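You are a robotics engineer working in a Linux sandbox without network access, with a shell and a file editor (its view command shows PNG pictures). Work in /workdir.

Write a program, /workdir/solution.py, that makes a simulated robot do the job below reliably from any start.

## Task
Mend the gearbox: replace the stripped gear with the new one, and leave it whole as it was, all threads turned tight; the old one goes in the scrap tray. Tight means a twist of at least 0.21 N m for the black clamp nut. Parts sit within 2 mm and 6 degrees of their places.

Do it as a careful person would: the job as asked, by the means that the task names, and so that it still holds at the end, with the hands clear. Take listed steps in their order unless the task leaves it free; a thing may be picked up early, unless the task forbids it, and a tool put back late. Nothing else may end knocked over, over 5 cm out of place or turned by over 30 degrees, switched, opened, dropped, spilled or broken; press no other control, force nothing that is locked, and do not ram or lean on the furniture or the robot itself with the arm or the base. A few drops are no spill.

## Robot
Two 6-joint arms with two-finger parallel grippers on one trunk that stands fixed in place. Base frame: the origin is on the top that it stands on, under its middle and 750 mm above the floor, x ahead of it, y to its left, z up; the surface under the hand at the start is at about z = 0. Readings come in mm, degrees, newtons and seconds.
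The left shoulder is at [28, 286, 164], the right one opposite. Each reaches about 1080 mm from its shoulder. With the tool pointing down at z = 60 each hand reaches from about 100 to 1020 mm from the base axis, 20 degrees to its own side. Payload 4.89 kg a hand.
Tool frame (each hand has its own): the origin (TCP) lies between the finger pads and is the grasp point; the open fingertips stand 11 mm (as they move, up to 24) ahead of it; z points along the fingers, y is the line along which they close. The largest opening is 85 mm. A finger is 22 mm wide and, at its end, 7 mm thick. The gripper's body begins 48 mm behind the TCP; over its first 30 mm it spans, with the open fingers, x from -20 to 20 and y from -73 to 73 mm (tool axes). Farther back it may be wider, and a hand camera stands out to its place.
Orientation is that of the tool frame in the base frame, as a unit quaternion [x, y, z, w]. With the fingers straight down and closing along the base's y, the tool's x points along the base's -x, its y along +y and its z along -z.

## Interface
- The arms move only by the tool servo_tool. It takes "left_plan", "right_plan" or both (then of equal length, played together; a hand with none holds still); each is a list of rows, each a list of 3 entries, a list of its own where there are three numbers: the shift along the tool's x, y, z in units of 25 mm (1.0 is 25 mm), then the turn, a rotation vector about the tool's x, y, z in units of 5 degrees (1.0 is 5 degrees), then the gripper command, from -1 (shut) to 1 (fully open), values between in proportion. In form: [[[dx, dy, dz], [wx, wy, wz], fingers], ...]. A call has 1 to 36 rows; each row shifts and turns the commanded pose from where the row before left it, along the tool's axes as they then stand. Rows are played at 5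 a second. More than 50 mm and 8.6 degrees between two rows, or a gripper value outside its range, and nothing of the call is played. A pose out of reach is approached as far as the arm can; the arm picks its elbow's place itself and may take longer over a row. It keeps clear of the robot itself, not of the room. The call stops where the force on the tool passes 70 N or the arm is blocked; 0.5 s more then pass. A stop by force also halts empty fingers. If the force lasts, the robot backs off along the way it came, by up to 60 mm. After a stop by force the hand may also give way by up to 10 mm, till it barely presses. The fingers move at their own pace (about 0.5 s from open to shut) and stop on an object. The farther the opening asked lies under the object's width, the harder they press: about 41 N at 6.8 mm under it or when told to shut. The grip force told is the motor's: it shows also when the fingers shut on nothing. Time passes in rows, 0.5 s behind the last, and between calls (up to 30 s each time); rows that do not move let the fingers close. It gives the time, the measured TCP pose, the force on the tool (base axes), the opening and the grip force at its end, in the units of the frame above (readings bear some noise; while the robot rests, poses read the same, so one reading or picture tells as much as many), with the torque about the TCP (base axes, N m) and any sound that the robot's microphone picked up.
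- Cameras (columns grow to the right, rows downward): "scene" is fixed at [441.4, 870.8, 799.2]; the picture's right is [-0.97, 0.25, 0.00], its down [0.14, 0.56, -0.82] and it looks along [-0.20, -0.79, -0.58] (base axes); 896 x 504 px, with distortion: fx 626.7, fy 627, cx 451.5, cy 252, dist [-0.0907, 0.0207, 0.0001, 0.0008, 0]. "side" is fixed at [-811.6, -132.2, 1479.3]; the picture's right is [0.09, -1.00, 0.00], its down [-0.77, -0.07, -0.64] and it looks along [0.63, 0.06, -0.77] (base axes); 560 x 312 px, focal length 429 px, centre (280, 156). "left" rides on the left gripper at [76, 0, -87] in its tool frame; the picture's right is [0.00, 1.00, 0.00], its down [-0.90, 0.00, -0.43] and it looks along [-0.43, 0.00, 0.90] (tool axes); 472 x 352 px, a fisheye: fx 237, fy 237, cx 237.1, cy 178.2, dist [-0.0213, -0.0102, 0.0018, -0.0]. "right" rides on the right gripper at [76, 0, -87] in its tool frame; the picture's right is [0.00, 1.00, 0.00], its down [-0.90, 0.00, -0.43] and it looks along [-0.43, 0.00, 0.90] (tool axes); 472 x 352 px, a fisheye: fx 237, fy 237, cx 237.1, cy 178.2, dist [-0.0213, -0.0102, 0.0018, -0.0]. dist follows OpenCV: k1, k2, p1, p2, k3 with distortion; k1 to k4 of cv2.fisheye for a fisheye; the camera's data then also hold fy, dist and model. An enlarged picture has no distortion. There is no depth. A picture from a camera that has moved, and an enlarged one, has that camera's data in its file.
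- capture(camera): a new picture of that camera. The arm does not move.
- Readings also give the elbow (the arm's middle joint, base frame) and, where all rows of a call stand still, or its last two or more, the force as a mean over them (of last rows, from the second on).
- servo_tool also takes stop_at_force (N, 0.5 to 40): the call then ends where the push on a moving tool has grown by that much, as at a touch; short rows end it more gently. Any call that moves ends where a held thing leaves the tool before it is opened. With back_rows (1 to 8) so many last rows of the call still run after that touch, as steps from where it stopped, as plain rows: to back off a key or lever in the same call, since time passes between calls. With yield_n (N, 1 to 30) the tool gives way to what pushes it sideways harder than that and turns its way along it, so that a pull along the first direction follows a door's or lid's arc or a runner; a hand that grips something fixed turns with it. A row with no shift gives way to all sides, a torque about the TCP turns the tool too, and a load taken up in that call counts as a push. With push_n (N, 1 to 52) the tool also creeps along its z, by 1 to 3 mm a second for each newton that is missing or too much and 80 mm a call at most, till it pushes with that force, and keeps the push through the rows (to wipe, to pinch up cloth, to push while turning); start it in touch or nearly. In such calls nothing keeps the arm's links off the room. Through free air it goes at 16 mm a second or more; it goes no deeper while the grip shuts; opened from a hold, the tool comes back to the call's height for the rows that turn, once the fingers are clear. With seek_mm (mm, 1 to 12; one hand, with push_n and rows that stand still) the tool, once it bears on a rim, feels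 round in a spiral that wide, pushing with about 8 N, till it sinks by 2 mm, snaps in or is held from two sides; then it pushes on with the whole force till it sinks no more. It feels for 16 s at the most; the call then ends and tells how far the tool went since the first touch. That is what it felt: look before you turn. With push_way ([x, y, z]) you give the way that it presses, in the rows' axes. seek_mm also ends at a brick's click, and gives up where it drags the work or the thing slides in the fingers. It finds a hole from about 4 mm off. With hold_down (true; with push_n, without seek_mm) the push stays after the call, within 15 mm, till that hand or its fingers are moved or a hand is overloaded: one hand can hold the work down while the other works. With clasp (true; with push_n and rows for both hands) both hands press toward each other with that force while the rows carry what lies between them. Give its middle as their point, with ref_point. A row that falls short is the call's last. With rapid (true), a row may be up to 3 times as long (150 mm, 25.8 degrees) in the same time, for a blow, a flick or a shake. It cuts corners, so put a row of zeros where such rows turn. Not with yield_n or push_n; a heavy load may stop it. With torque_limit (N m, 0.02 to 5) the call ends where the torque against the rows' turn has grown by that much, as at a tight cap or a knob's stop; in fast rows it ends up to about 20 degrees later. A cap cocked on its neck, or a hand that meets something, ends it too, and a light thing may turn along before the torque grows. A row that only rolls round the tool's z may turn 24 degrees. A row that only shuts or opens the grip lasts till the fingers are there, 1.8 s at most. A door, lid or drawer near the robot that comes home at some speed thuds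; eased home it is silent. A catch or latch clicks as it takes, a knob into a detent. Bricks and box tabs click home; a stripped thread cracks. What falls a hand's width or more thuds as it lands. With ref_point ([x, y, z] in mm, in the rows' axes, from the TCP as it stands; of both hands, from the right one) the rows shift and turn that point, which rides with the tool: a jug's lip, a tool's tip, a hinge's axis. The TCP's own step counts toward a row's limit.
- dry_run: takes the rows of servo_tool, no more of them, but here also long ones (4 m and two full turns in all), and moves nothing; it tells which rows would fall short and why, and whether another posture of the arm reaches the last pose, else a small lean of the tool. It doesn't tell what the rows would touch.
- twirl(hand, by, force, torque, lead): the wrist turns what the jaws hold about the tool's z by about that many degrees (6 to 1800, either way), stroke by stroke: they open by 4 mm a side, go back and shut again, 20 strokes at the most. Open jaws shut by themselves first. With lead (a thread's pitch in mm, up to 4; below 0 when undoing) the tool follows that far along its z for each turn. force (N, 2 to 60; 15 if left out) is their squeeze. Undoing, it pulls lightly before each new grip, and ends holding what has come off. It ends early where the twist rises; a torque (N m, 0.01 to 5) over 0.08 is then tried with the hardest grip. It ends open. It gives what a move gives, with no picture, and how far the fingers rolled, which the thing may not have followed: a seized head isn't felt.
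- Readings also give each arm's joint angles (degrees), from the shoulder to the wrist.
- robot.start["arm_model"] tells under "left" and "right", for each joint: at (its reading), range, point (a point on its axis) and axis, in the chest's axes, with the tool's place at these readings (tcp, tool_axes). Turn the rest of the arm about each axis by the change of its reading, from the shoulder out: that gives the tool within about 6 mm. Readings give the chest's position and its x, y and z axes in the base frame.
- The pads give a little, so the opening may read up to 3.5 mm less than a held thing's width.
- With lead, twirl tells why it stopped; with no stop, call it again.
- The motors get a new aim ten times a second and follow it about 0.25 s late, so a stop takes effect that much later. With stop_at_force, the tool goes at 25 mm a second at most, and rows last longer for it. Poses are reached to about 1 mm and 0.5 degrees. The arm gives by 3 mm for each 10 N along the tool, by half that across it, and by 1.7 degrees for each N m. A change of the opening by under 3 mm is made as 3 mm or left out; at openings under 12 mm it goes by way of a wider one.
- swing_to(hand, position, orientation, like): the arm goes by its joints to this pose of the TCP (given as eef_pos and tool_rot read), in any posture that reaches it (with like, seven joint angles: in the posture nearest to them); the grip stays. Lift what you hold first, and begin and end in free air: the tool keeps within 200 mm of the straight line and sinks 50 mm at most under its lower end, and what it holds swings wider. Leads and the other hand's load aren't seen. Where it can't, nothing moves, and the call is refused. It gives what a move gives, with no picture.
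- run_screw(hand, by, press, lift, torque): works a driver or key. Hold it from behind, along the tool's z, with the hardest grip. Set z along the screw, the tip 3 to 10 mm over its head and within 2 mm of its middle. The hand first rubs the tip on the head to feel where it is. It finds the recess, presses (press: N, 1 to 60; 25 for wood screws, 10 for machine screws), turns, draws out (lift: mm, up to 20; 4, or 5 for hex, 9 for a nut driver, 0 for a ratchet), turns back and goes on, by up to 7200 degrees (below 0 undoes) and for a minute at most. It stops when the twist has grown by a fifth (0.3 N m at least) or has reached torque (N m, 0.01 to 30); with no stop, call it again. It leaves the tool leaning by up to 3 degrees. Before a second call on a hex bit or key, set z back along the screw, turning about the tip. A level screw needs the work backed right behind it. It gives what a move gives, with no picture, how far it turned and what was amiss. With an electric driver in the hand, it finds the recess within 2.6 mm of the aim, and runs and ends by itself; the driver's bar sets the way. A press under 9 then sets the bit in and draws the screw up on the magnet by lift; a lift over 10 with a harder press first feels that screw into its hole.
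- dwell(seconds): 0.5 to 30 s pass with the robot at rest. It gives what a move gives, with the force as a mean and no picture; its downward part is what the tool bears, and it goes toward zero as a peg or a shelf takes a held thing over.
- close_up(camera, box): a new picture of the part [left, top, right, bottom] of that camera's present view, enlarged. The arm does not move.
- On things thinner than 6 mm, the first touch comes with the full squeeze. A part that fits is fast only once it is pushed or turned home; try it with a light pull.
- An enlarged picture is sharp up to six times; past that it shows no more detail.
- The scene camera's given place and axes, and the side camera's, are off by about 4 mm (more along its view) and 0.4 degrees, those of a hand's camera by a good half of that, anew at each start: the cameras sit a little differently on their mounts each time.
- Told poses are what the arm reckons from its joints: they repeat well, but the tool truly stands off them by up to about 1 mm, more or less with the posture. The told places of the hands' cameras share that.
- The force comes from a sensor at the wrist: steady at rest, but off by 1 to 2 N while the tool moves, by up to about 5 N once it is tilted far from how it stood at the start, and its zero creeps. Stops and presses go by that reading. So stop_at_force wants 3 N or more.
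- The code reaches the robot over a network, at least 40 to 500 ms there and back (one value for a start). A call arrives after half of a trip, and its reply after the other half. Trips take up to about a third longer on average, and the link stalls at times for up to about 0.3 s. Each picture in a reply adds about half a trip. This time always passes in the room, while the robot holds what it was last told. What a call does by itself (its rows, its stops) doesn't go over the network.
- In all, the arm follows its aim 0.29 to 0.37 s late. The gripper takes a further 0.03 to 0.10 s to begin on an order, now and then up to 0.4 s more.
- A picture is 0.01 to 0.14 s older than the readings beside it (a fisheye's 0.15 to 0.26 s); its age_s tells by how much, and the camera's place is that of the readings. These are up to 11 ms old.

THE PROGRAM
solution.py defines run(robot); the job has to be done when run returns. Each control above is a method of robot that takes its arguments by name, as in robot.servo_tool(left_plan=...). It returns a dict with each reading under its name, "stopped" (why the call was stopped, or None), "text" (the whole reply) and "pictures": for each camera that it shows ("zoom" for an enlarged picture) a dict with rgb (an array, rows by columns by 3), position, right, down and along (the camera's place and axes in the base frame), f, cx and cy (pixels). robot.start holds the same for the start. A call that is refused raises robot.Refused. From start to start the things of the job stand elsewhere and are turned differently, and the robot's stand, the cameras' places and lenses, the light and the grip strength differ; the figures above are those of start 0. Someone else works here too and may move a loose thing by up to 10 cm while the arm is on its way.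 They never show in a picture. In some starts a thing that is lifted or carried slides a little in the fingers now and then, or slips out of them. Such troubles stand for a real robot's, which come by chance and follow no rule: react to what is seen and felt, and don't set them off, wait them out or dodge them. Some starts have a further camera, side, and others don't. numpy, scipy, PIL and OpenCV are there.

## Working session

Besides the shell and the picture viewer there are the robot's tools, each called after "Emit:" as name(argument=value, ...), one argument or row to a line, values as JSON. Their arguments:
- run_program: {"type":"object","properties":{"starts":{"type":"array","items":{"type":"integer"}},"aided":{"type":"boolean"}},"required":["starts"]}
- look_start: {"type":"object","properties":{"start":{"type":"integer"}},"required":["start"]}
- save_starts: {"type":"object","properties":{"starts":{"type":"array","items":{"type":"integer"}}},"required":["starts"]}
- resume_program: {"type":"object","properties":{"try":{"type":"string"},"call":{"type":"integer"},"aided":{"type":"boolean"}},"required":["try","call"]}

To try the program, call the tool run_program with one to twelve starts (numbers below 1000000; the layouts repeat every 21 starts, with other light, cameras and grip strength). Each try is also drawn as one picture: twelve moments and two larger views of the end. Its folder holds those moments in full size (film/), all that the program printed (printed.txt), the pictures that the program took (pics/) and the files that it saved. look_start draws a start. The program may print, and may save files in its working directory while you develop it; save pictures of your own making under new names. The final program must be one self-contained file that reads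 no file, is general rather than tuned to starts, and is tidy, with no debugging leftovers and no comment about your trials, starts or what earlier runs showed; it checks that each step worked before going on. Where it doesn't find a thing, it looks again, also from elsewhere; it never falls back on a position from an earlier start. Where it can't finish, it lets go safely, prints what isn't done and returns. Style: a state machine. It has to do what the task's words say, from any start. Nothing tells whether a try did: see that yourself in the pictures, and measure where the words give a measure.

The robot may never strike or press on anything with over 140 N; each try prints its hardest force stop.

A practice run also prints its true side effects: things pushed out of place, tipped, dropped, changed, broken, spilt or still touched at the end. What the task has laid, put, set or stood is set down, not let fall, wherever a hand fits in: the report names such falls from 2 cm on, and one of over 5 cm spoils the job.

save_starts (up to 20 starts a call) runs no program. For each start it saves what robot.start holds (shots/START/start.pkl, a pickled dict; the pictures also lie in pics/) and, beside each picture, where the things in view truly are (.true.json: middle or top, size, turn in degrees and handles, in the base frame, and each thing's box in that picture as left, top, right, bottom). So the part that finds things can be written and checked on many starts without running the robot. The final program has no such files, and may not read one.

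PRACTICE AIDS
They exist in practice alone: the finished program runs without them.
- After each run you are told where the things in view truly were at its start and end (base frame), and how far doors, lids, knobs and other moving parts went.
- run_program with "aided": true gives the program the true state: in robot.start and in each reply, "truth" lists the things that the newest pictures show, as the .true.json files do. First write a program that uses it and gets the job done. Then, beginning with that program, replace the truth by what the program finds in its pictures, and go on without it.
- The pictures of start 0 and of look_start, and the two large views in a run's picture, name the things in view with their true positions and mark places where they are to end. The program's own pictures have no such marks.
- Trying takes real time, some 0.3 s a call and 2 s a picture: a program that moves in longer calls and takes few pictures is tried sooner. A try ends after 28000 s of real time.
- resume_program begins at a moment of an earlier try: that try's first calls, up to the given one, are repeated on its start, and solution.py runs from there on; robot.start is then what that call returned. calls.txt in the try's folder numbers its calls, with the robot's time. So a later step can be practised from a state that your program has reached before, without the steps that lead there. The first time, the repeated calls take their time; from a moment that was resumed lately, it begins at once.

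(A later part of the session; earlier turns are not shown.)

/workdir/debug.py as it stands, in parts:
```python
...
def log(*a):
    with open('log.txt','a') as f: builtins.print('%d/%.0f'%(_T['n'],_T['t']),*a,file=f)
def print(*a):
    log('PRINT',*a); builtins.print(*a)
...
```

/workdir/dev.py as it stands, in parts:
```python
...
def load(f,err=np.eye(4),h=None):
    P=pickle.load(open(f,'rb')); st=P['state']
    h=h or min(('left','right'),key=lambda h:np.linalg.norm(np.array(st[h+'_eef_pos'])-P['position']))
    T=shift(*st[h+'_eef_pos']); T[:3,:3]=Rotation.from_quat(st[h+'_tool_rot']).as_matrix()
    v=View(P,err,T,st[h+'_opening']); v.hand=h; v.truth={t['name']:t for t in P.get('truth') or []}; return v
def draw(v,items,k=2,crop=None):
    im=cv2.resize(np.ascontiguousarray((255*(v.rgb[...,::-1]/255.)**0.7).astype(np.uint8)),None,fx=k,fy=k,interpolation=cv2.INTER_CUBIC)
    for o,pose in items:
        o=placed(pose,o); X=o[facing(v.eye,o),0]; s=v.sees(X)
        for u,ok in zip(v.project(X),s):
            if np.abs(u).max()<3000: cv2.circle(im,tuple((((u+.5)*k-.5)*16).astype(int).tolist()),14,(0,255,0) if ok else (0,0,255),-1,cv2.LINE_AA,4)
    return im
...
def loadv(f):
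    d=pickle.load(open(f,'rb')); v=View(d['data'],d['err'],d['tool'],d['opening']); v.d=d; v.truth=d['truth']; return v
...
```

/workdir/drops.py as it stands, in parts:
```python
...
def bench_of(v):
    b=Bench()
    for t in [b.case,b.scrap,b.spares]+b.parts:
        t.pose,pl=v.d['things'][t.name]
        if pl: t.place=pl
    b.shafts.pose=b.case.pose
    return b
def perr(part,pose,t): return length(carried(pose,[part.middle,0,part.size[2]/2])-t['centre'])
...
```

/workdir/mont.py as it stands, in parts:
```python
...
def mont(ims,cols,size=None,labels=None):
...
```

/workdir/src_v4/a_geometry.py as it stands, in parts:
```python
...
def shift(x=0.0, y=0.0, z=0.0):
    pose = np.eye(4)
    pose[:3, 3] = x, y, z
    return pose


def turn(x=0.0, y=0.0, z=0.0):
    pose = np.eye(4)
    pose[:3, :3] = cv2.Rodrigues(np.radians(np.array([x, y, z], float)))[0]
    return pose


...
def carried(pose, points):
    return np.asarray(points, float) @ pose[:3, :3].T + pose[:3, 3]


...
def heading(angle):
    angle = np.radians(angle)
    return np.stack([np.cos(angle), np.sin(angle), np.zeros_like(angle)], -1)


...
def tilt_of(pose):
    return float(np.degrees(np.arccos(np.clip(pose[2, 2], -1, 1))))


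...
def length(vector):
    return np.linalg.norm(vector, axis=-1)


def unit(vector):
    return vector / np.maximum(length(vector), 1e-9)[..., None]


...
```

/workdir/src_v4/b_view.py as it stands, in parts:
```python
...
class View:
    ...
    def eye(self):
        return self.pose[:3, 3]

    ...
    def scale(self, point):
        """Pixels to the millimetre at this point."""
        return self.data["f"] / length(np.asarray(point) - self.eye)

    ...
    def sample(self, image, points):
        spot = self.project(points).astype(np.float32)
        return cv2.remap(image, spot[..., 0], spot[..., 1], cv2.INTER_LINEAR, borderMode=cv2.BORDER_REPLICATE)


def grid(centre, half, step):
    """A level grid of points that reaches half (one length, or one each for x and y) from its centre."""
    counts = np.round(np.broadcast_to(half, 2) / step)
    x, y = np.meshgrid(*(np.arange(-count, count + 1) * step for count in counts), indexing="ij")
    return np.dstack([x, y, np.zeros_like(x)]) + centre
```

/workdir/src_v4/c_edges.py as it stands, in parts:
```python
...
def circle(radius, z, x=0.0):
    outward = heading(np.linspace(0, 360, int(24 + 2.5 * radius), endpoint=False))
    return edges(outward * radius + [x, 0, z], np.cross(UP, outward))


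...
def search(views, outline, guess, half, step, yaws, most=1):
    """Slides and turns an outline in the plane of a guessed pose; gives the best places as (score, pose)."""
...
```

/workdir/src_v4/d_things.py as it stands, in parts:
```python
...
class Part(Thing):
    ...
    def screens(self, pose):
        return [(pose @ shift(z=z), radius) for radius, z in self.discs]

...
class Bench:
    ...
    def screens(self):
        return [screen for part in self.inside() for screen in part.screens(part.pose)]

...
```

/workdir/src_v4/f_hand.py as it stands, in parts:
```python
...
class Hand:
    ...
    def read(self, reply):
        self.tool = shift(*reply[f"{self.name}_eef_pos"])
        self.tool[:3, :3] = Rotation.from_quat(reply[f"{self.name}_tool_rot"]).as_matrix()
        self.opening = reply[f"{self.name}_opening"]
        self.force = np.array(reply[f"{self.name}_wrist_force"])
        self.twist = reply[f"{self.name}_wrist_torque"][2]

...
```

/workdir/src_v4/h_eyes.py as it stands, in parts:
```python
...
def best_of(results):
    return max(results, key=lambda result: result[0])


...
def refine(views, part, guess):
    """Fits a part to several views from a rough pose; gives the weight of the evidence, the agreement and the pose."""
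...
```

```bash
cd /workdir && for d in runs/0*; do if [ -f $d/printed.txt ]; then n=$(grep -c "slipped" $d/printed.txt); i=$(grep -c INJECT $d/log.txt 2>/dev/null); m=$(grep -c "mended\|Not done" $d/printed.txt); [ "$m" -gt 0 ] && echo -n "$(basename $d|sed s/_start/_/):s$n/i$i "; fi; done; echo; grep -l "left the\|leaves the\|slip" runs/0*/log.txt | tr '\n' ' '; echo; grep -h -B3 "slipped" runs/0{12,14,15,16,18,22,24}*/log.txt | cut -c1-260 | head -30
```

```text
018_54:s0/i0 018_58:s0/i0 018_60:s0/i0 018_61:s0/i0 022_63:s0/i0 022_66:s0/i0 022_69:s0/i0 022_70:s1/i0 022_71:s0/i0 022_73:s0/i0 022_74:s0/i0 022_75:s0/i0 022_76:s0/i0 022_78:s0/i0 022_80:s0/i0 022_83:s0/i0 024_101:s0/i0 024_85:s0/i0 024_86:s0/i0 024_88:s0/i0 024_89:s0/i0 024_90:s0/i0 024_93:s0/i0 024_95:s0/i0 024_96:s0/i0 024_97:s0/i0 024_98:s0/i0 024_99:s0/i0 025_105:s2/i2 025_106:s2/i2 025_107:s2/i2 025_108:s1/i1 025_109:s2/i2 025_110:s1/i1 025_112:s1/i1 025_113:s2/i2 025_119:s2/i2 025_121:s2/i2 025_122:s1/i1 025_123:s3/i1 026_210:s0/i 026_213:s0/i 026_217:s0/i 026_218:s0/i 026_220:s0/i 026_226:s0/i 026_228:s1/i 026_230:s0/i 027_228:s0/i0 027_231:s0/i0 027_232:s0/i0 027_233:s0/i0 
runs/015_start8/log.txt runs/015_start9/log.txt runs/016_start16/log.txt runs/016_start17/log.txt runs/016_start18/log.txt runs/016_start19/log.txt runs/016_start20/log.txt runs/016_start22/log.txt runs/016_start24/log.txt runs/016_start25/log.txt runs/016_start26/log.txt runs/016_start27/log.txt runs/016_start28/log.txt runs/016_start33/log.txt runs/022_start70/log.txt runs/025_start105/log.txt runs/025_start106/log.txt runs/025_start107/log.txt runs/025_start108/log.txt runs/025_start109/log.txt runs/025_start110/log.txt runs/025_start112/log.txt runs/025_start113/log.txt runs/025_start119/log.txt runs/025_start121/log.txt runs/025_start122/log.txt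 runs/025_start123/log.txt 
240/489     l 1  (449.5 220.3 28.7) q10 F (0.1 -0.1 -0.2) T0.00 op 37.6 37.8 head pan, tilt: [-13.2, 64.0]
240/489 STATE lift cover case left cpu68
241/491     l 6  (449.7 219.8 121.3) q10 F (-0.1 -0.6 -0.2) T-0.01 op 0.0 30.7 head pan, tilt: [-13.2, 64.0] stopped in row 4 (left hand): the held thing left the tool; the commanded pose is now the measured one
241/491 PRINT lift: the cover slipped out of the fingers
241/491 STATE recover cover case left cpu68
242/494     l 8 {'stop_at_force': 10} (449.3 219.8 152.1) q10 F (0.4 0.0 -0.2) T-0.01 op 0.0 30.0 head pan, tilt: [-13.2, 64.0]
242/494 PRINT recover: the cover slipped out of the fingers
--
138/229     l 11 {'stop_at_force': 5} (135.8 -29.8 152.7) q-116 F (0.2 -0.2 -1.6) T-0.03 op 38.1 40.9
138/229 STATE set_down cover table left cpu38
140/232     l 12  (261.0 93.0 152.0) q-128 F (-0.1 0.3 -0.4) T-0.01 op 0.0 29.8 stopped in row 5 (left hand): the held thing left the tool; the commanded pose is now the measured one
140/232 PRINT set_down: the cover slipped out of the fingers
--
89/178     l 7  (242.7 -50.4 153.3) q115 F (-0.2 0.9 0.1) T0.01 op 37.2 0.1
89/178 INJECTED DROP clamp nut (234.6 -33.7 113.5) y-20.5 t0.2
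90/180     l 1  (242.7 -50.2 153.2) q115 F (-0.4 0.9 0.1) T0.00 op 0.0 31.7
90/180 PRINT set_down: the clamp nut slipped out of the fingers
--
121/224     l 5  (210.0 -66.2 151.9) q-64 F (0.1 0.3 -0.2) T0.01 op 44.7 0.1
121/224 INJECTED DROP cover (209.6 -47.3 123.6) y-39.2 t0.1
122/225     l 1  (210.1 -66.1 152.0) q-64 F (0.0 0.0 -0.1) T0.01 op 0.0 35.2
122/225 PRINT set_down: the cover slipped out of the fingers
--
151/266     l 4  (290.1 -120.0 152.7) q75 F (-0.3 -0.1 -0.6) T-0.02 op 31.5 0.0
151/266 INJECTED DROP output gear (269.9 -83.8 114.9) y-69.6 t0.1
152/268     l 1  (290.1 -119.8 152.7) q75 F (-0.3 -0.3 -0.6) T-0.02 op 0.0 35.1
152/268 PRINT set_down: the output gear slipped out of the fingers
--
183/309     l 4  (203.8 -61.1 152.4) q-28 F (-0.6 -0.2 -0.4) T-0.04 op 34.4 0.1
183/309 INJECTED DROP stripped gear (200.9 -27.9 117.6) y-93.0 t0.2
```

```bash
cd /workdir && for f in runs/0*/log.txt; do awk -v f=$f '/INJECT/{inj=NR} /held thing left/{ if (NR-inj>2) {print f, prev; print "     ", $0} } /STATE/{prev=$0}' $f; done | sed 's/   */ /g; s#head pan.*\]##' | cut -c1-200; ls runs | awk -F_ '{print $1}' | uniq -c | tr '\n' ' '; python3 - <<'EOF'
import re,glob
# all sight_load results: deviation
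for f in sorted(glob.glob('/workdir/runs/0*/log.txt')):
    L=open(f).read().split('\n')
    for i,l in enumerate(L):
        if 'sight_load False' in l: print(f,l[:150])
EOF
```

```text
runs/015_start8/log.txt 240/489 STATE lift cover case left cpu68
 241/491 l 6 (449.7 219.8 121.3) q10 F (-0.1 -0.6 -0.2) T-0.01 op 0.0 30.7  stopped in row 4 (left hand): the held thing left the tool; the commanded pose is now the measured one
runs/015_start9/log.txt 138/229 STATE set_down cover table left cpu38
 140/232 l 12 (261.0 93.0 152.0) q-128 F (-0.1 0.3 -0.4) T-0.01 op 0.0 29.8 stopped in row 5 (left hand): the held thing left the tool; the commanded pose is now the measured one
runs/016_start33/log.txt 234/347 STATE recover output gear table right cpu50
 235/349 r 9 {'stop_at_force': 10} (212.3 478.1 153.6) q122 F (0.2 -0.3 -0.3) T0.01 op 36.0 0.0 stopped in row 9 (right hand): the held thing left the tool; the commanded pose is now the measured one
runs/022_start70/log.txt 239/398 STATE lift cover case left cpu69
 240/399 l 6 (509.9 259.8 152.4) q-103 F (-0.2 0.3 0.1) T-0.03 op 0.0 25.4 stopped in row 6 (left hand): the held thing left the tool; the commanded pose is now the measured one
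runs/025_start123/log.txt 290/592 STATE lift cover case right cpu127
 291/594 r 6 (509.6 -280.5 152.2) q144 F (-0.5 0.4 -0.7) T0.00 op 0.0 34.0 stopped in row 6 (right hand): the held thing left the tool; the commanded pose is now the measured one
runs/025_start123/log.txt 363/803 STATE search cover case right cpu528
 365/808 r 20 (455.6 -322.8 571.1) q22 F (-0.7 0.2 -0.3) T0.01 op 0.0 35.8 heard: thud stopped in row 17 (right hand): the held thing left the tool; the commanded pose is now the measured one
      1 003       1 004       1 005       1 006       3 007      10 008       1 009       1 010       4 011       4 012       4 013       2 014      12 015      12 016       1 017       4 018       1 019       1 020       1 021      12 022       3 023      12 024      12 025       8 026       4 027 /workdir/runs/012_start2/log.txt 118/243   sight_load False hold (0.5 0.0 37.1) (329.0 -200.1 114.3) y-162.6 t0.4 err (-0.9 -1.1 3.8) y1 truetilt 0
/workdir/runs/022_start75/log.txt 248/475   sight_load False hold (17.9 0.0 32.9) (89.6 739.7 114.2) y-128.8 t0.1 err (1.6 -0.3 -0.7) y0 truetilt 0
/workdir/runs/025_start107/log.txt 127/293   sight_load False hold (0.9 0.3 15.4) (361.3 -77.8 380.0) y-150.0 t89.6 err (-0.2 -1.1 0.1) y-0 truetilt 90
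```

```bash
cd /workdir && python3 - <<'EOF'
import re,glob,collections
C=collections.defaultdict(list)
for f in sorted(glob.glob('/workdir/runs/0*/log.txt')):
    part=None
    for l in open(f):
        m=re.search(r'STATE \w+ (.*?) (case|table|scrap|None) ',l)
        if m: part=m.group(1)
        m=re.search(r'sight_load (\w+) hold \((.*?)\).* t([\d.]+) err \((.*?)\).*truetilt (\S+)',l)
        if m:
            h=[float(x) for x in m.group(2).split()]; e=[float(x) for x in m.group(4).split()]
            C[part].append(h[2])
            if abs(e[2])>1.8 or float(m.group(5))>2: print(f[14:-8],part,l.strip()[:150])
for p,z in C.items(): print(p,sorted(collections.Counter(round(x) for x in z).items()))
EOF
ls runs/022_start70/film runs/025_start123/film | tr '\n' ' '
```

```text
012_start2 output gear 118/243   sight_load False hold (0.5 0.0 37.1) (329.0 -200.1 114.3) y-162.6 t0.4 err (-0.9 -1.1 3.8) y1 truetilt 0
012_start3 clamp nut 102/176   sight_load True hold (-0.3 -0.5 38.3) (290.3 -99.0 112.0) y11.9 t0.6 err (-0.6 0.9 -2.0) y0 truetilt 0
015_start11 new gear 281/459   sight_load True hold (0.4 0.7 33.2) (107.7 -90.2 117.0) y70.4 t0.4 err (-1.4 -0.2 -1.9) y-1 truetilt 0
022_start69 cover 272/538   sight_load True hold (1.3 -0.5 28.5) (198.2 34.7 122.8) y-61.1 t4.8 err (1.1 0.2 0.4) y-0 truetilt 5
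025_start105 clamp nut 120/226   sight_load True hold (-0.6 0.3 39.1) (289.3 20.6 113.0) y18.7 t1.0 err (0.1 -0.3 -0.0) y-0 truetilt 3
025_start106 stripped gear 250/536   sight_load True hold (0.6 -0.4 12.2) (390.5 400.4 139.1) y-14.2 t179.9 err (0.5 0.5 -13.0) y13 truetilt 0
025_start106 stripped gear 253/546   sight_load True hold (-0.9 -0.3 11.2) (360.0 79.5 377.2) y171.2 t90.1 err (-6.0 -10.3 -0.8) y21 truetilt 90
025_start106 stripped gear 260/560   sight_load True hold (-0.9 -0.2 11.1) (360.0 79.6 377.2) y166.9 t90.1 err (-6.0 -10.2 -0.8) y17 truetilt 90
025_start106 stripped gear 265/572   sight_load True hold (0.5 -0.5 11.0) (360.2 78.2 378.4) y-29.8 t90.3 err (-5.8 -10.6 -0.7) y0 truetilt 90
025_start106 stripped gear 272/589   sight_load True hold (0.5 -0.5 11.0) (360.2 78.2 378.3) y-29.7 t90.3 err (-5.8 -10.5 -0.7) y0 truetilt 90
025_start106 stripped gear 277/606   sight_load True hold (-0.0 0.6 10.8) (360.3 78.5 377.5) y150.5 t90.5 err (-5.7 -10.3 -0.6) y0 truetilt 89
025_start106 stripped gear 284/623   sight_load True hold (0.1 0.7 10.9) (360.1 78.4 377.5) y150.5 t90.4 err (-5.8 -10.4 -0.6) y0 truetilt 89
025_start106 stripped gear 289/637   sight_load True hold (0.7 0.4 10.8) (360.1 78.3 378.3) y51.7 t90.5 err (-5.9 -10.4 -0.8) y-11 truetilt 89
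025_start106 stripped gear 296/652   sight_load True hold (0.7 0.3 11.0) (360.0 78.2 378.4) y56.2 t90.5 err (-6.0 -10.6 -0.7) y-7 truetilt 89
025_start106 stripped gear 299/662   sight_load True hold (0.7 0.3 10.8) (360.0 78.3 378.4) y52.7 t90.5 err (-5.9 -10.5 -0.7) y-10 truetilt 90
025_start106 stripped gear 302/678   sight_load True hold (0.7 0.3 10.9) (360.0 78.3 378.3) y55.1 t90.5 err (-6.0 -10.5 -0.7) y-8 truetilt 90
025_start106 stripped gear 305/696   sight_load True hold (0.7 0.3 10.8) (360.1 78.4 378.3) y56.4 t90.6 err (-5.9 -10.4 -0.8) y-7 truetilt 90
025_start106 stripped gear 308/708   sight_load True hold (0.7 0.4 10.8) (360.1 78.3 378.3) y52.6 t90.5 err (-5.9 -10.5 -0.7) y-10 truetilt 90
025_start106 stripped gear 311/731   sight_load True hold (0.7 0.3 10.7) (360.1 78.4 378.3) y56.0 t90.5 err (-5.9 -10.4 -0.8) y-7 truetilt 90
025_start106 stripped gear 314/748   sight_load True hold (0.7 0.4 10.8) (360.2 78.3 378.3) y55.5 t90.5 err (-5.8 -10.4 -0.8) y-7 truetilt 90
025_start106 stripped gear 317/761   sight_load True hold (0.7 0.3 10.8) (360.1 78.4 378.3) y55.4 t90.5 err (-5.9 -10.4 -0.7) y-7 truetilt 90
025_start106 stripped gear 320/782   sight_load True hold (0.6 0.4 10.7) (360.2 78.4 378.4) y51.7 t90.5 err (-5.8 -10.4 -0.7) y-10 truetilt 90
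025_start106 stripped gear 321/782   sight_load True hold (0.6 0.4 10.8) (360.1 78.4 378.4) y46.3 t90.4 err (-5.8 -10.4 -0.7) y-16 truetilt 90
025_start107 clamp nut 124/282   sight_load True hold (0.9 0.3 15.4) (176.9 44.6 136.8) y-0.0 t179.1 err (-0.3 0.6 -0.2) y0 truetilt 180
025_start107 clamp nut 127/293   sight_load False hold (0.9 0.3 15.4) (361.3 -77.8 380.0) y-150.0 t89.6 err (-0.2 -1.1 0.1) y-0 truetilt 90
025_start107 cover 342/754   sight_load True hold (0.3 -0.1 28.6) (258.3 35.5 122.6) y-75.4 t1.5 err (-0.7 0.6 0.2) y1 truetilt 3
027_start228 clamp nut 122/199   sight_load True hold (-1.7 -0.6 40.1) (309.2 -98.5 112.3) y-14.2 t2.8 err (-1.2 1.0 -1.8) y-0 truetilt 4
027_start232 stripped gear 159/297   sight_load True hold (5.0 -0.4 33.5) (232.1 -299.1 118.2) y-63.0 t6.5 err (-0.1 -0.9 0.2) y0 truetilt 7
clamp nut [(15, 2), (38, 19), (39, 75), (40, 9), (44, 1)]
cover [(28, 33), (29, 46), (30, 13), (31, 8), (32, 1)]
output gear [(36, 22), (37, 65), (38, 7), (39, 5), (40, 2), (43, 1)]
stripped gear [(11, 17), (12, 1), (31, 1), (32, 2), (33, 5), (34, 19), (35, 16), (36, 13), (37, 4)]
new gear [(32, 1), (33, 4), (34, 15), (35, 22), (36, 7), (37, 5)]
runs/022_start70/film: 00_0s.png 01_30s.png 02_53s.png 03_88s.png 04_111s.png 05_142s.png 06_178s.png 07_226s.png 08_282s.png 09_392s.png 10_530s.png 11_648s.png  runs/025_start123/film: 00_0s.png 01_43s.png 02_95s.png 03_136s.png 04_191s.png 05_313s.png 06_440s.png 07_703s.png 08_821s.png 09_969s.png 10_1205s.png 11_1415s.png 
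```

```bash
cd /workdir
python3 - <<'EOF'
import os; os.chdir('/workdir')
import pickle,numpy as np
S=pickle.load(open('drops.pkl','rb'))
print(len(S))
last=None
for s in S:
    key=(s['id'].split(':')[0],s['name'],tuple(s['t']['centre']))
    if key!=last: print('\n',key[0],s['name'],s['t']['centre'],'tilt',s['t']['tilt'],end=': '); last=key
    print(s['id'].split(':')[1]+('W' if s['wide'] else 'c')+'%.0f'%np.linalg.norm(s['c']-s['t']['centre']),end=' ')
print(S[0]['t'])
EOF
```

```text
112

 022_70 cover [491.0, 265.0, 8.0] tilt 0: 50W81 53W44 
 025_105 cover [144.0, -10.0, 101.0] tilt 19: 25W189 28W38 
 025_105 cover [234.0, -113.0, 51.0] tilt 35: 56W155 59W56 
 025_106 stripped gear [211.0, -4.0, 87.0] tilt 0: 33W208 36c13 
 025_106 stripped gear [390.0, 399.0, 10.0] tilt 0: 43W73 46c15 
 025_107 clamp nut [177.0, 43.0, 93.0] tilt 180: 18W189 21c11 
 025_107 output gear [522.0, 365.0, 17.0] tilt 0: 53W87 56c13 
 025_108 cover [153.0, -75.0, 84.0] tilt 0: 22W198 25W71 
 025_109 cover [223.0, -131.0, 46.0] tilt 30: 25W117 28W54 
 025_109 cover [139.0, -160.0, 8.0] tilt 0: 58W143 61W64 
 025_110 clamp nut [194.0, 146.0, 17.0] tilt 62: 18W148 21c20 24c59 27W141 30c27 33c150 36W146 39c27 42c59 45W150 48c20 51c52 56W162 59c250 
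 025_112 clamp nut [287.0, -83.0, 15.0] tilt 90: 19W125 22c22 25c118 28W134 31c25 34c116 37W123 40c16 43c120 46W131 49c18 52c119 55W318 58c279 61c200 64W153 67c103 70c19 73W146 76c14 79c199 82W280 85c170 88c262 91W250 94c246 97c307 
 025_113 stripped gear [207.0, -164.0, 64.0] tilt 0: 30W126 33c7 
 025_113 new gear [226.0, 196.0, 14.0] tilt 0: 50W153 53c3 
 025_119 cover [304.0, -7.0, 12.0] tilt 5: 22W130 25W38 
 025_119 stripped gear [176.0, 12.0, 81.0] tilt 43: 39W218 42c7 45c181 48W221 51c9 54c181 57W222 60c175 63c13 66W197 69c64 72c59 75W153 78c14 81c83 85W278 88c340 91c277 94W146 97c9 100c155 103W291 106c48 
 025_121 cover [265.0, -109.0, 8.0] tilt 0: 22W69 25W44 
 025_121 cover [260.0, -99.0, 8.0] tilt 0: 57W83 60W37 
 025_122 cover [474.0, 190.0, 84.0] tilt 0: 22W134 25W94 28W43 
 025_123 clamp nut [194.0, 3.0, 93.0] tilt 0: 18W150 21c7 
 025_123 cover [546.0, -247.0, 8.0] tilt 0: 60W93 63W47 
 025_123 cover [367.0, -185.0, 6.0] tilt 172: 80W269 83W397 86W355 89W307 92W316 95W241 98W166 101W39 104W192 107W74 110W184 {'name': 'clear gearbox cover', 'centre': [491.0, 265.0, 8.0], 'size': [156.0, 92.0, 16.0], 'yaw': -19.0, 'tilt': 0, 'foot_top_z': [0.0, 16.0]}
```

```bash
cd /workdir && cat > t31.py <<'EOF'
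# true poses for the drop sets, by refining from truth
from drops import *
S=pickle.load(open('drops.pkl','rb'))
groups={}
for s in S: groups.setdefault((s['id'].split(':')[0],s['name'],tuple(s['t']['centre'])),[]).append(s)
ims=[];lab=[];TP={}
for key,g in groups.items():
    s=min(g,key=lambda s:length(s['c']-s['t']['centre'])+s['field'])
    vs=[loadv(f) for f in s['fs']]; b=bench_of(vs[0]); part=[p for p in b.parts if p.name==s['name']][0]; t=s['t']
    res=[]
    for az in (range(0,360,20) if 3<t['tilt']<177 else [0]):
        if t['tilt']>150: R=turn(*(180-t['tilt'])*heading(az))@turn(z=t['yaw'])@turn(x=180)
        else: R=turn(*t['tilt']*heading(az))@turn(z=t['yaw'])
        g0=shift(*t['centre'])@R@shift(-part.middle,0,-part.size[2]/2)
        res.append(refine(vs,part,g0))
    e,sh,p=best_of(res); TP[key]=p
    print(s['id'],s['name'],'tilt',t['tilt'],'ev %.1f share %.2f err %.1f tilt %.0f'%(e,sh,perr(part,p,t),tilt_of(p)),'cal',[int(not np.allclose(v.d['err'],np.eye(4))) for v in vs],'scale %.1f'%vs[0].scale(p[:3,3]))
    if s['id'][4:7] in('110','112','119','108','123') and (t['tilt']>10 or s['id'][4:7]=='108'):
        for v in vs:
            v.screens=part.screens(p); ims.append(draw(v,[(np.vstack([part.outline,part.underside]),p)],1)); lab.append(s['id'])
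pickle.dump(TP,open('tp.pkl','wb'))
cv2.imwrite('v/a.jpg',mont(ims,3,(472,472),lab))
EOF
time python3 t31.py
```

```text
Still running in the background as job /tmp/bash_jobs.1000/65b011f156b1 (pid 9926).
```

View /workdir/v/a.jpg

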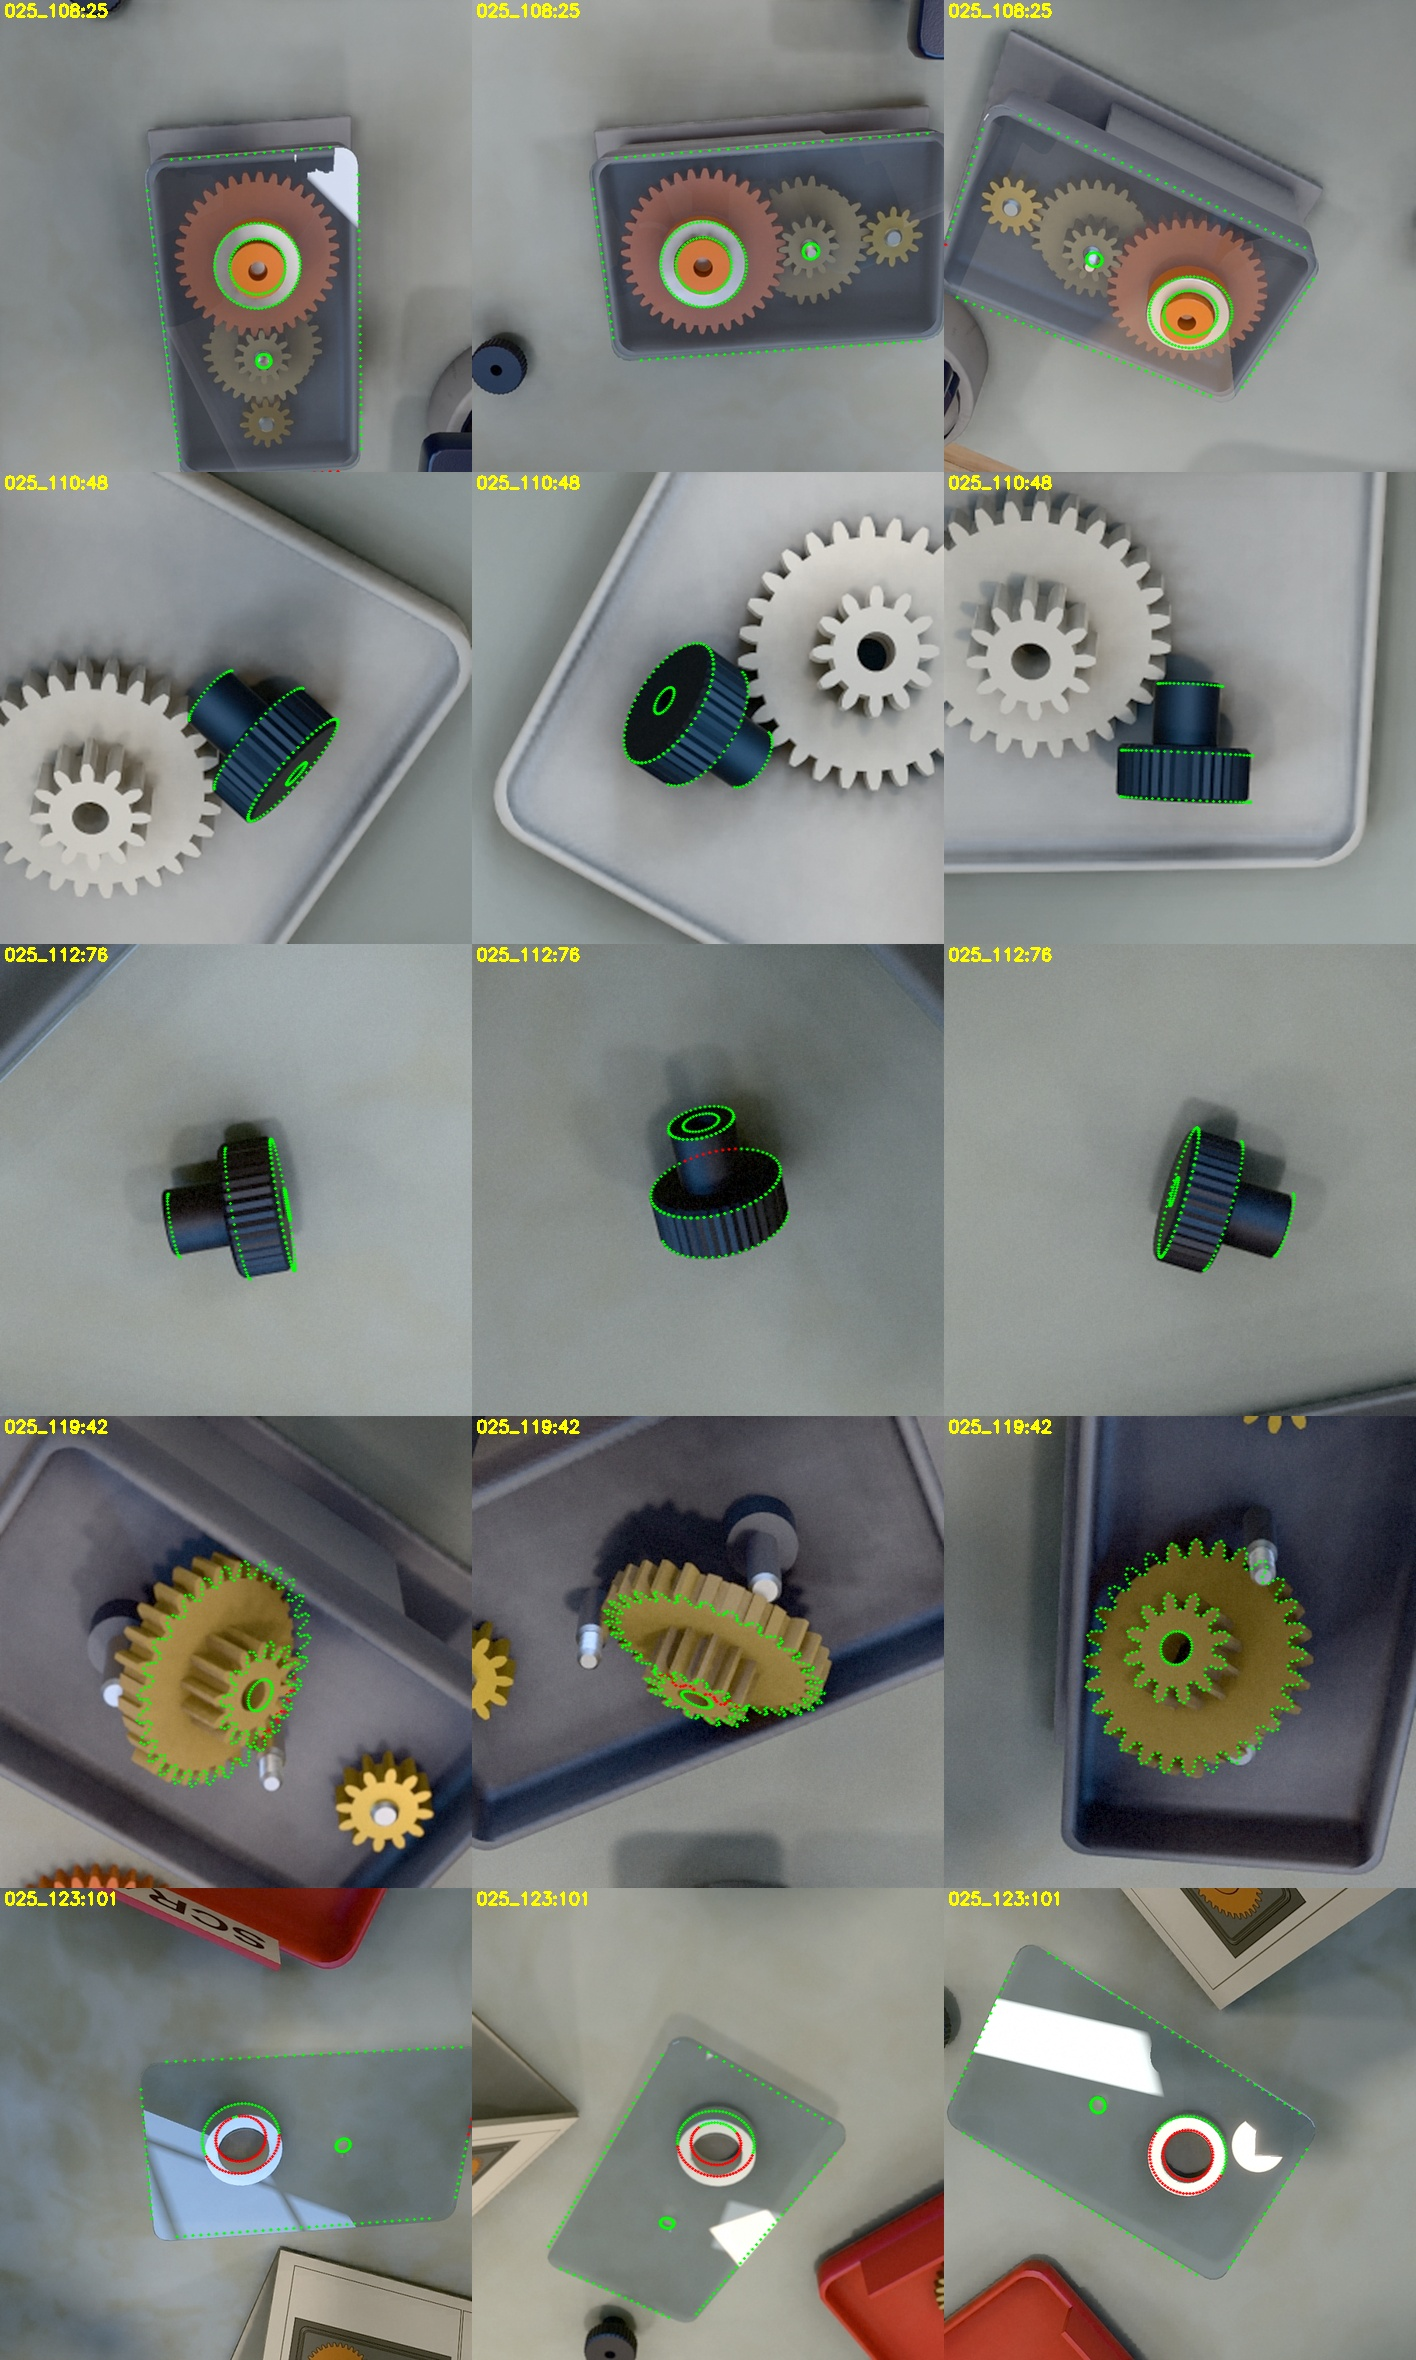

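```bash
cd /workdir; J=/tmp/bash_jobs.1000/65b011f156b1; cat $J/stdout $J/stderr; cat $J/rc 2>/dev/null; ps aux --sort=-%cpu | head -5 | cut -c1-200; env | grep -i thread
```

```text
022_70:53 cover tilt 0 ev 30.9 share 0.64 err 1.3 tilt 0 cal [1, 1, 1] scale 2.0
025_105:28 cover tilt 19 ev 27.5 share 0.57 err 0.9 tilt 19 cal [1, 1, 1] scale 2.0
025_105:59 cover tilt 35 ev 27.7 share 0.58 err 1.0 tilt 35 cal [1, 1, 1] scale 2.0
025_106:36 stripped gear tilt 0 ev 27.9 share 0.50 err 0.7 tilt 0 cal [1, 1, 1] scale 3.7
025_106:46 stripped gear tilt 0 ev 12.1 share 0.21 err 2.1 tilt 0 cal [1, 1, 1] scale 3.8
025_107:21 clamp nut tilt 180 ev 20.6 share 0.51 err 0.6 tilt 179 cal [1, 1, 1] scale 4.5
025_107:56 output gear tilt 0 ev 29.5 share 0.51 err 1.2 tilt 0 cal [1, 1, 1] scale 3.3
025_108:25 cover tilt 0 ev 23.3 share 0.49 err 1.1 tilt 1 cal [1, 1, 1] scale 2.1
025_109:28 cover tilt 30 ev 29.8 share 0.62 err 1.2 tilt 30 cal [1, 1, 1] scale 2.0
025_109:61 cover tilt 0 ev 33.5 share 0.69 err 1.3 tilt 0 cal [1, 1, 1] scale 2.0
025_110:48 clamp nut tilt 62 ev 8.5 share 0.22 err 0.9 tilt 61 cal [1, 1, 1] scale 4.3
025_112:76 clamp nut tilt 90 ev 6.9 share 0.16 err 2.0 tilt 91 cal [1, 1, 1] scale 4.3
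025_113:33 stripped gear tilt 0 ev 32.5 share 0.58 err 0.9 tilt 0 cal [1, 1, 1] scale 3.7
025_113:53 new gear tilt 0 ev 16.6 share 0.29 err 2.0 tilt 0 cal [1, 1, 1] scale 3.8
025_119:25 cover tilt 5 ev 33.5 share 0.70 err 1.9 tilt 5 cal [1, 1, 1] scale 2.0
025_119:42 stripped gear tilt 43 ev 14.1 share 0.25 err 3.1 tilt 43 cal [1, 1, 1] scale 3.8
025_121:25 cover tilt 0 ev 28.8 share 0.60 err 1.3 tilt 1 cal [1, 1, 1] scale 2.0
025_121:60 cover tilt 0 ev 32.8 share 0.68 err 1.7 tilt 0 cal [1, 1, 1] scale 2.0
025_122:28 cover tilt 0 ev 31.6 share 0.66 err 0.3 tilt 0 cal [1, 1, 1] scale 2.0
025_123:21 clamp nut tilt 0 ev 18.2 share 0.54 err 0.7 tilt 1 cal [1, 1, 1] scale 4.3
025_123:63 cover tilt 0 ev 31.4 share 0.65 err 2.4 tilt 0 cal [1, 1, 1] scale 2.0
025_123:101 cover tilt 172 ev 18.6 share 0.47 err 3.0 tilt 172 cal [1, 1, 1] scale 2.1

real	13m51.218s
user	13m45.087s
sys	0m2.146s
0
USER       PID %CPU %MEM    VSZ   RSS TTY      STAT START   TIME COMMAND
root      1966  0.7  0.0      0     0 ?        I    09:54   3:45 [kdamond.0]
root         1  0.5  0.3  66384 14132 ?        S<Ll 08:54   2:54 /process_api --firecracker-init --addr 0.0.0.0:2024 --max-ws-buffer-size 32768 --block-local-connections --log-vsock-port 5002 --contro
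root        43  0.0  0.0      0     0 ?        SN   08:54   0:08 [khugepaged]
```

View /workdir/v/a.jpg

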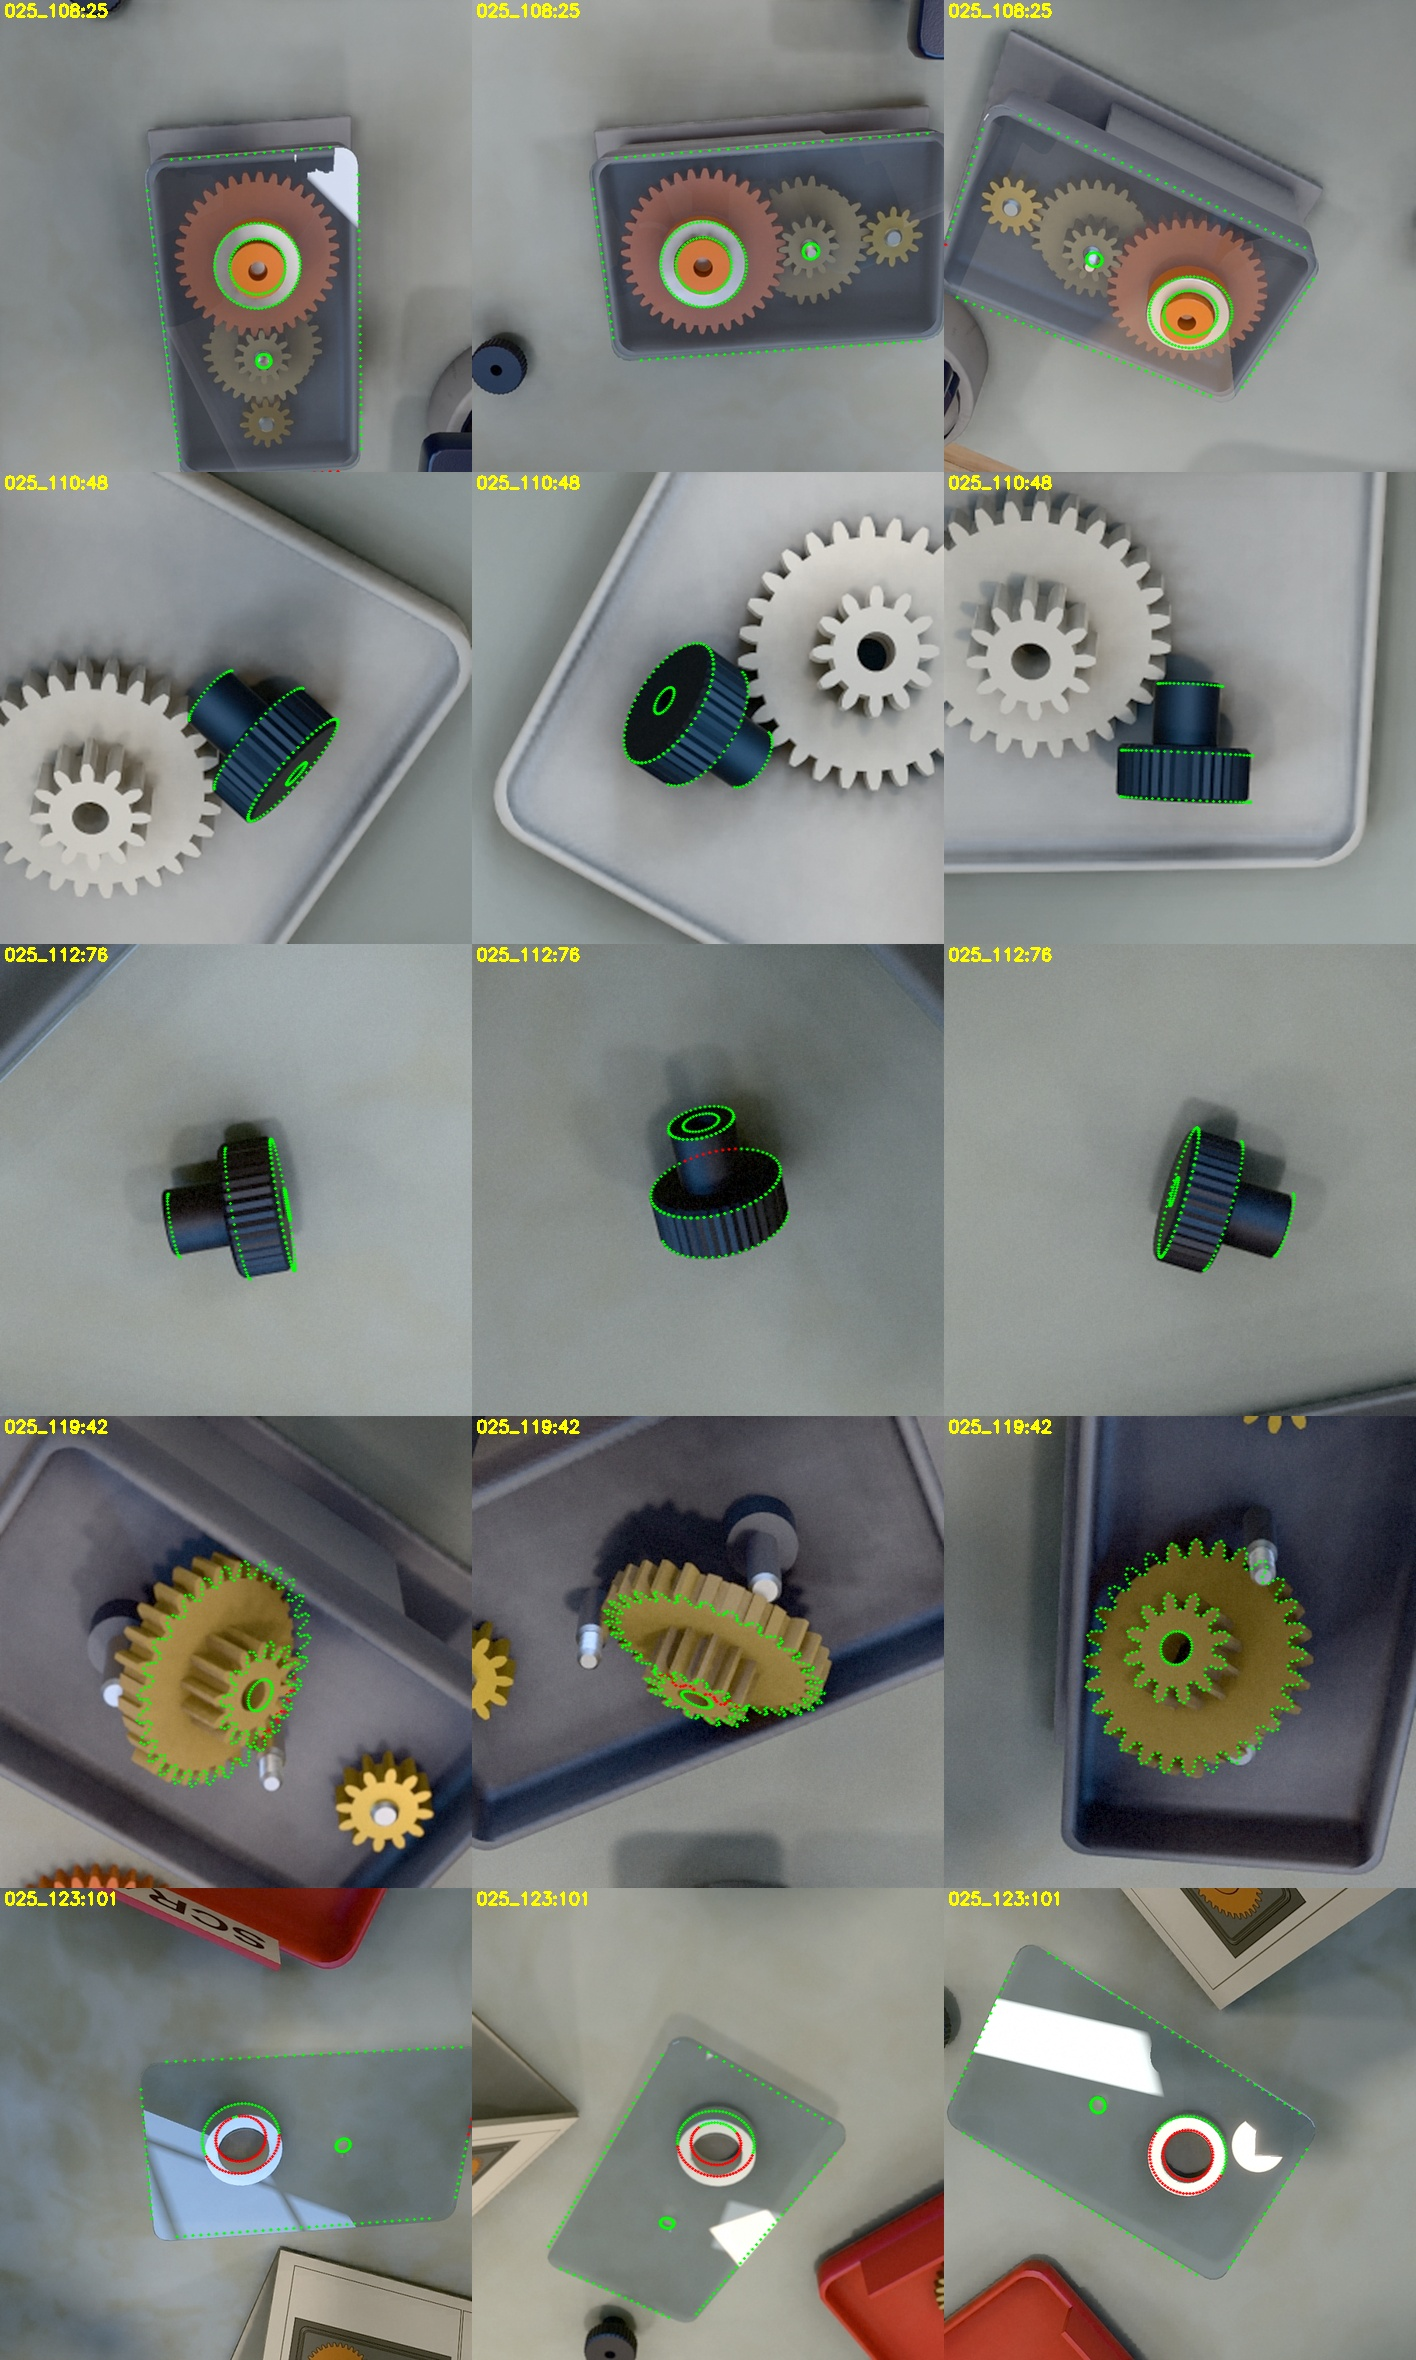

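```bash
cd /workdir && cat > t32.py <<'EOF'
from drops import *
S={s['id']:s for s in pickle.load(open('drops.pkl','rb'))}; TP=pickle.load(open('tp.pkl','rb'))
ims=[]
for id,k in (('025_110:48',2),('025_112:76',0),('025_112:76',2)):
    s=S[id]; p=TP[(id.split(':')[0],s['name'],tuple(s['t']['centre']))]; v=loadv(s['fs'][k])
    ax=p[:3,2]; side=unit(np.cross(ax,v.eye-p[:3,3])); print(np.degrees(np.arcsin(ax@unit(v.eye-p[:3,3]))))
    g=grid(0,(20,20),0.08); pts=p[:3,3]+(13-g[...,:1])*ax+g[...,1:2]*side
    im=np.ascontiguousarray((255*(v.sample(v.rgb,pts)[...,::-1]/255.)**0.6).astype(np.uint8))
    for z,r in ((0,7.5),(14,7.5),(14,14),(15,15),(25,15),(26,14)):
        for sg in(1,-1): cv2.circle(im,(int(250+sg*r/0.08),int(250-(z-13)/0.08)),2,(0,255,0),-1)
    ims.append(im)
s=S['025_123:101']; p=TP[('025_123',s['name'],tuple(s['t']['centre']))]
for k in range(3):
    v=loadv(s['fs'][k]); pts=carried(p,grid(0,(30,30),0.12)); im=np.ascontiguousarray(v.sample(v.rgb,pts)[...,::-1])
    for r in (12.2,19): cv2.circle(im,(250,250),int(r/0.12),(0,255,0),1)
    ims.append(im)
cv2.imwrite('v/a.jpg',mont(ims,3))
EOF
python3 t32.py
```

```text
2.7513176263514625
7.424071433970549
10.565424057681328
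```

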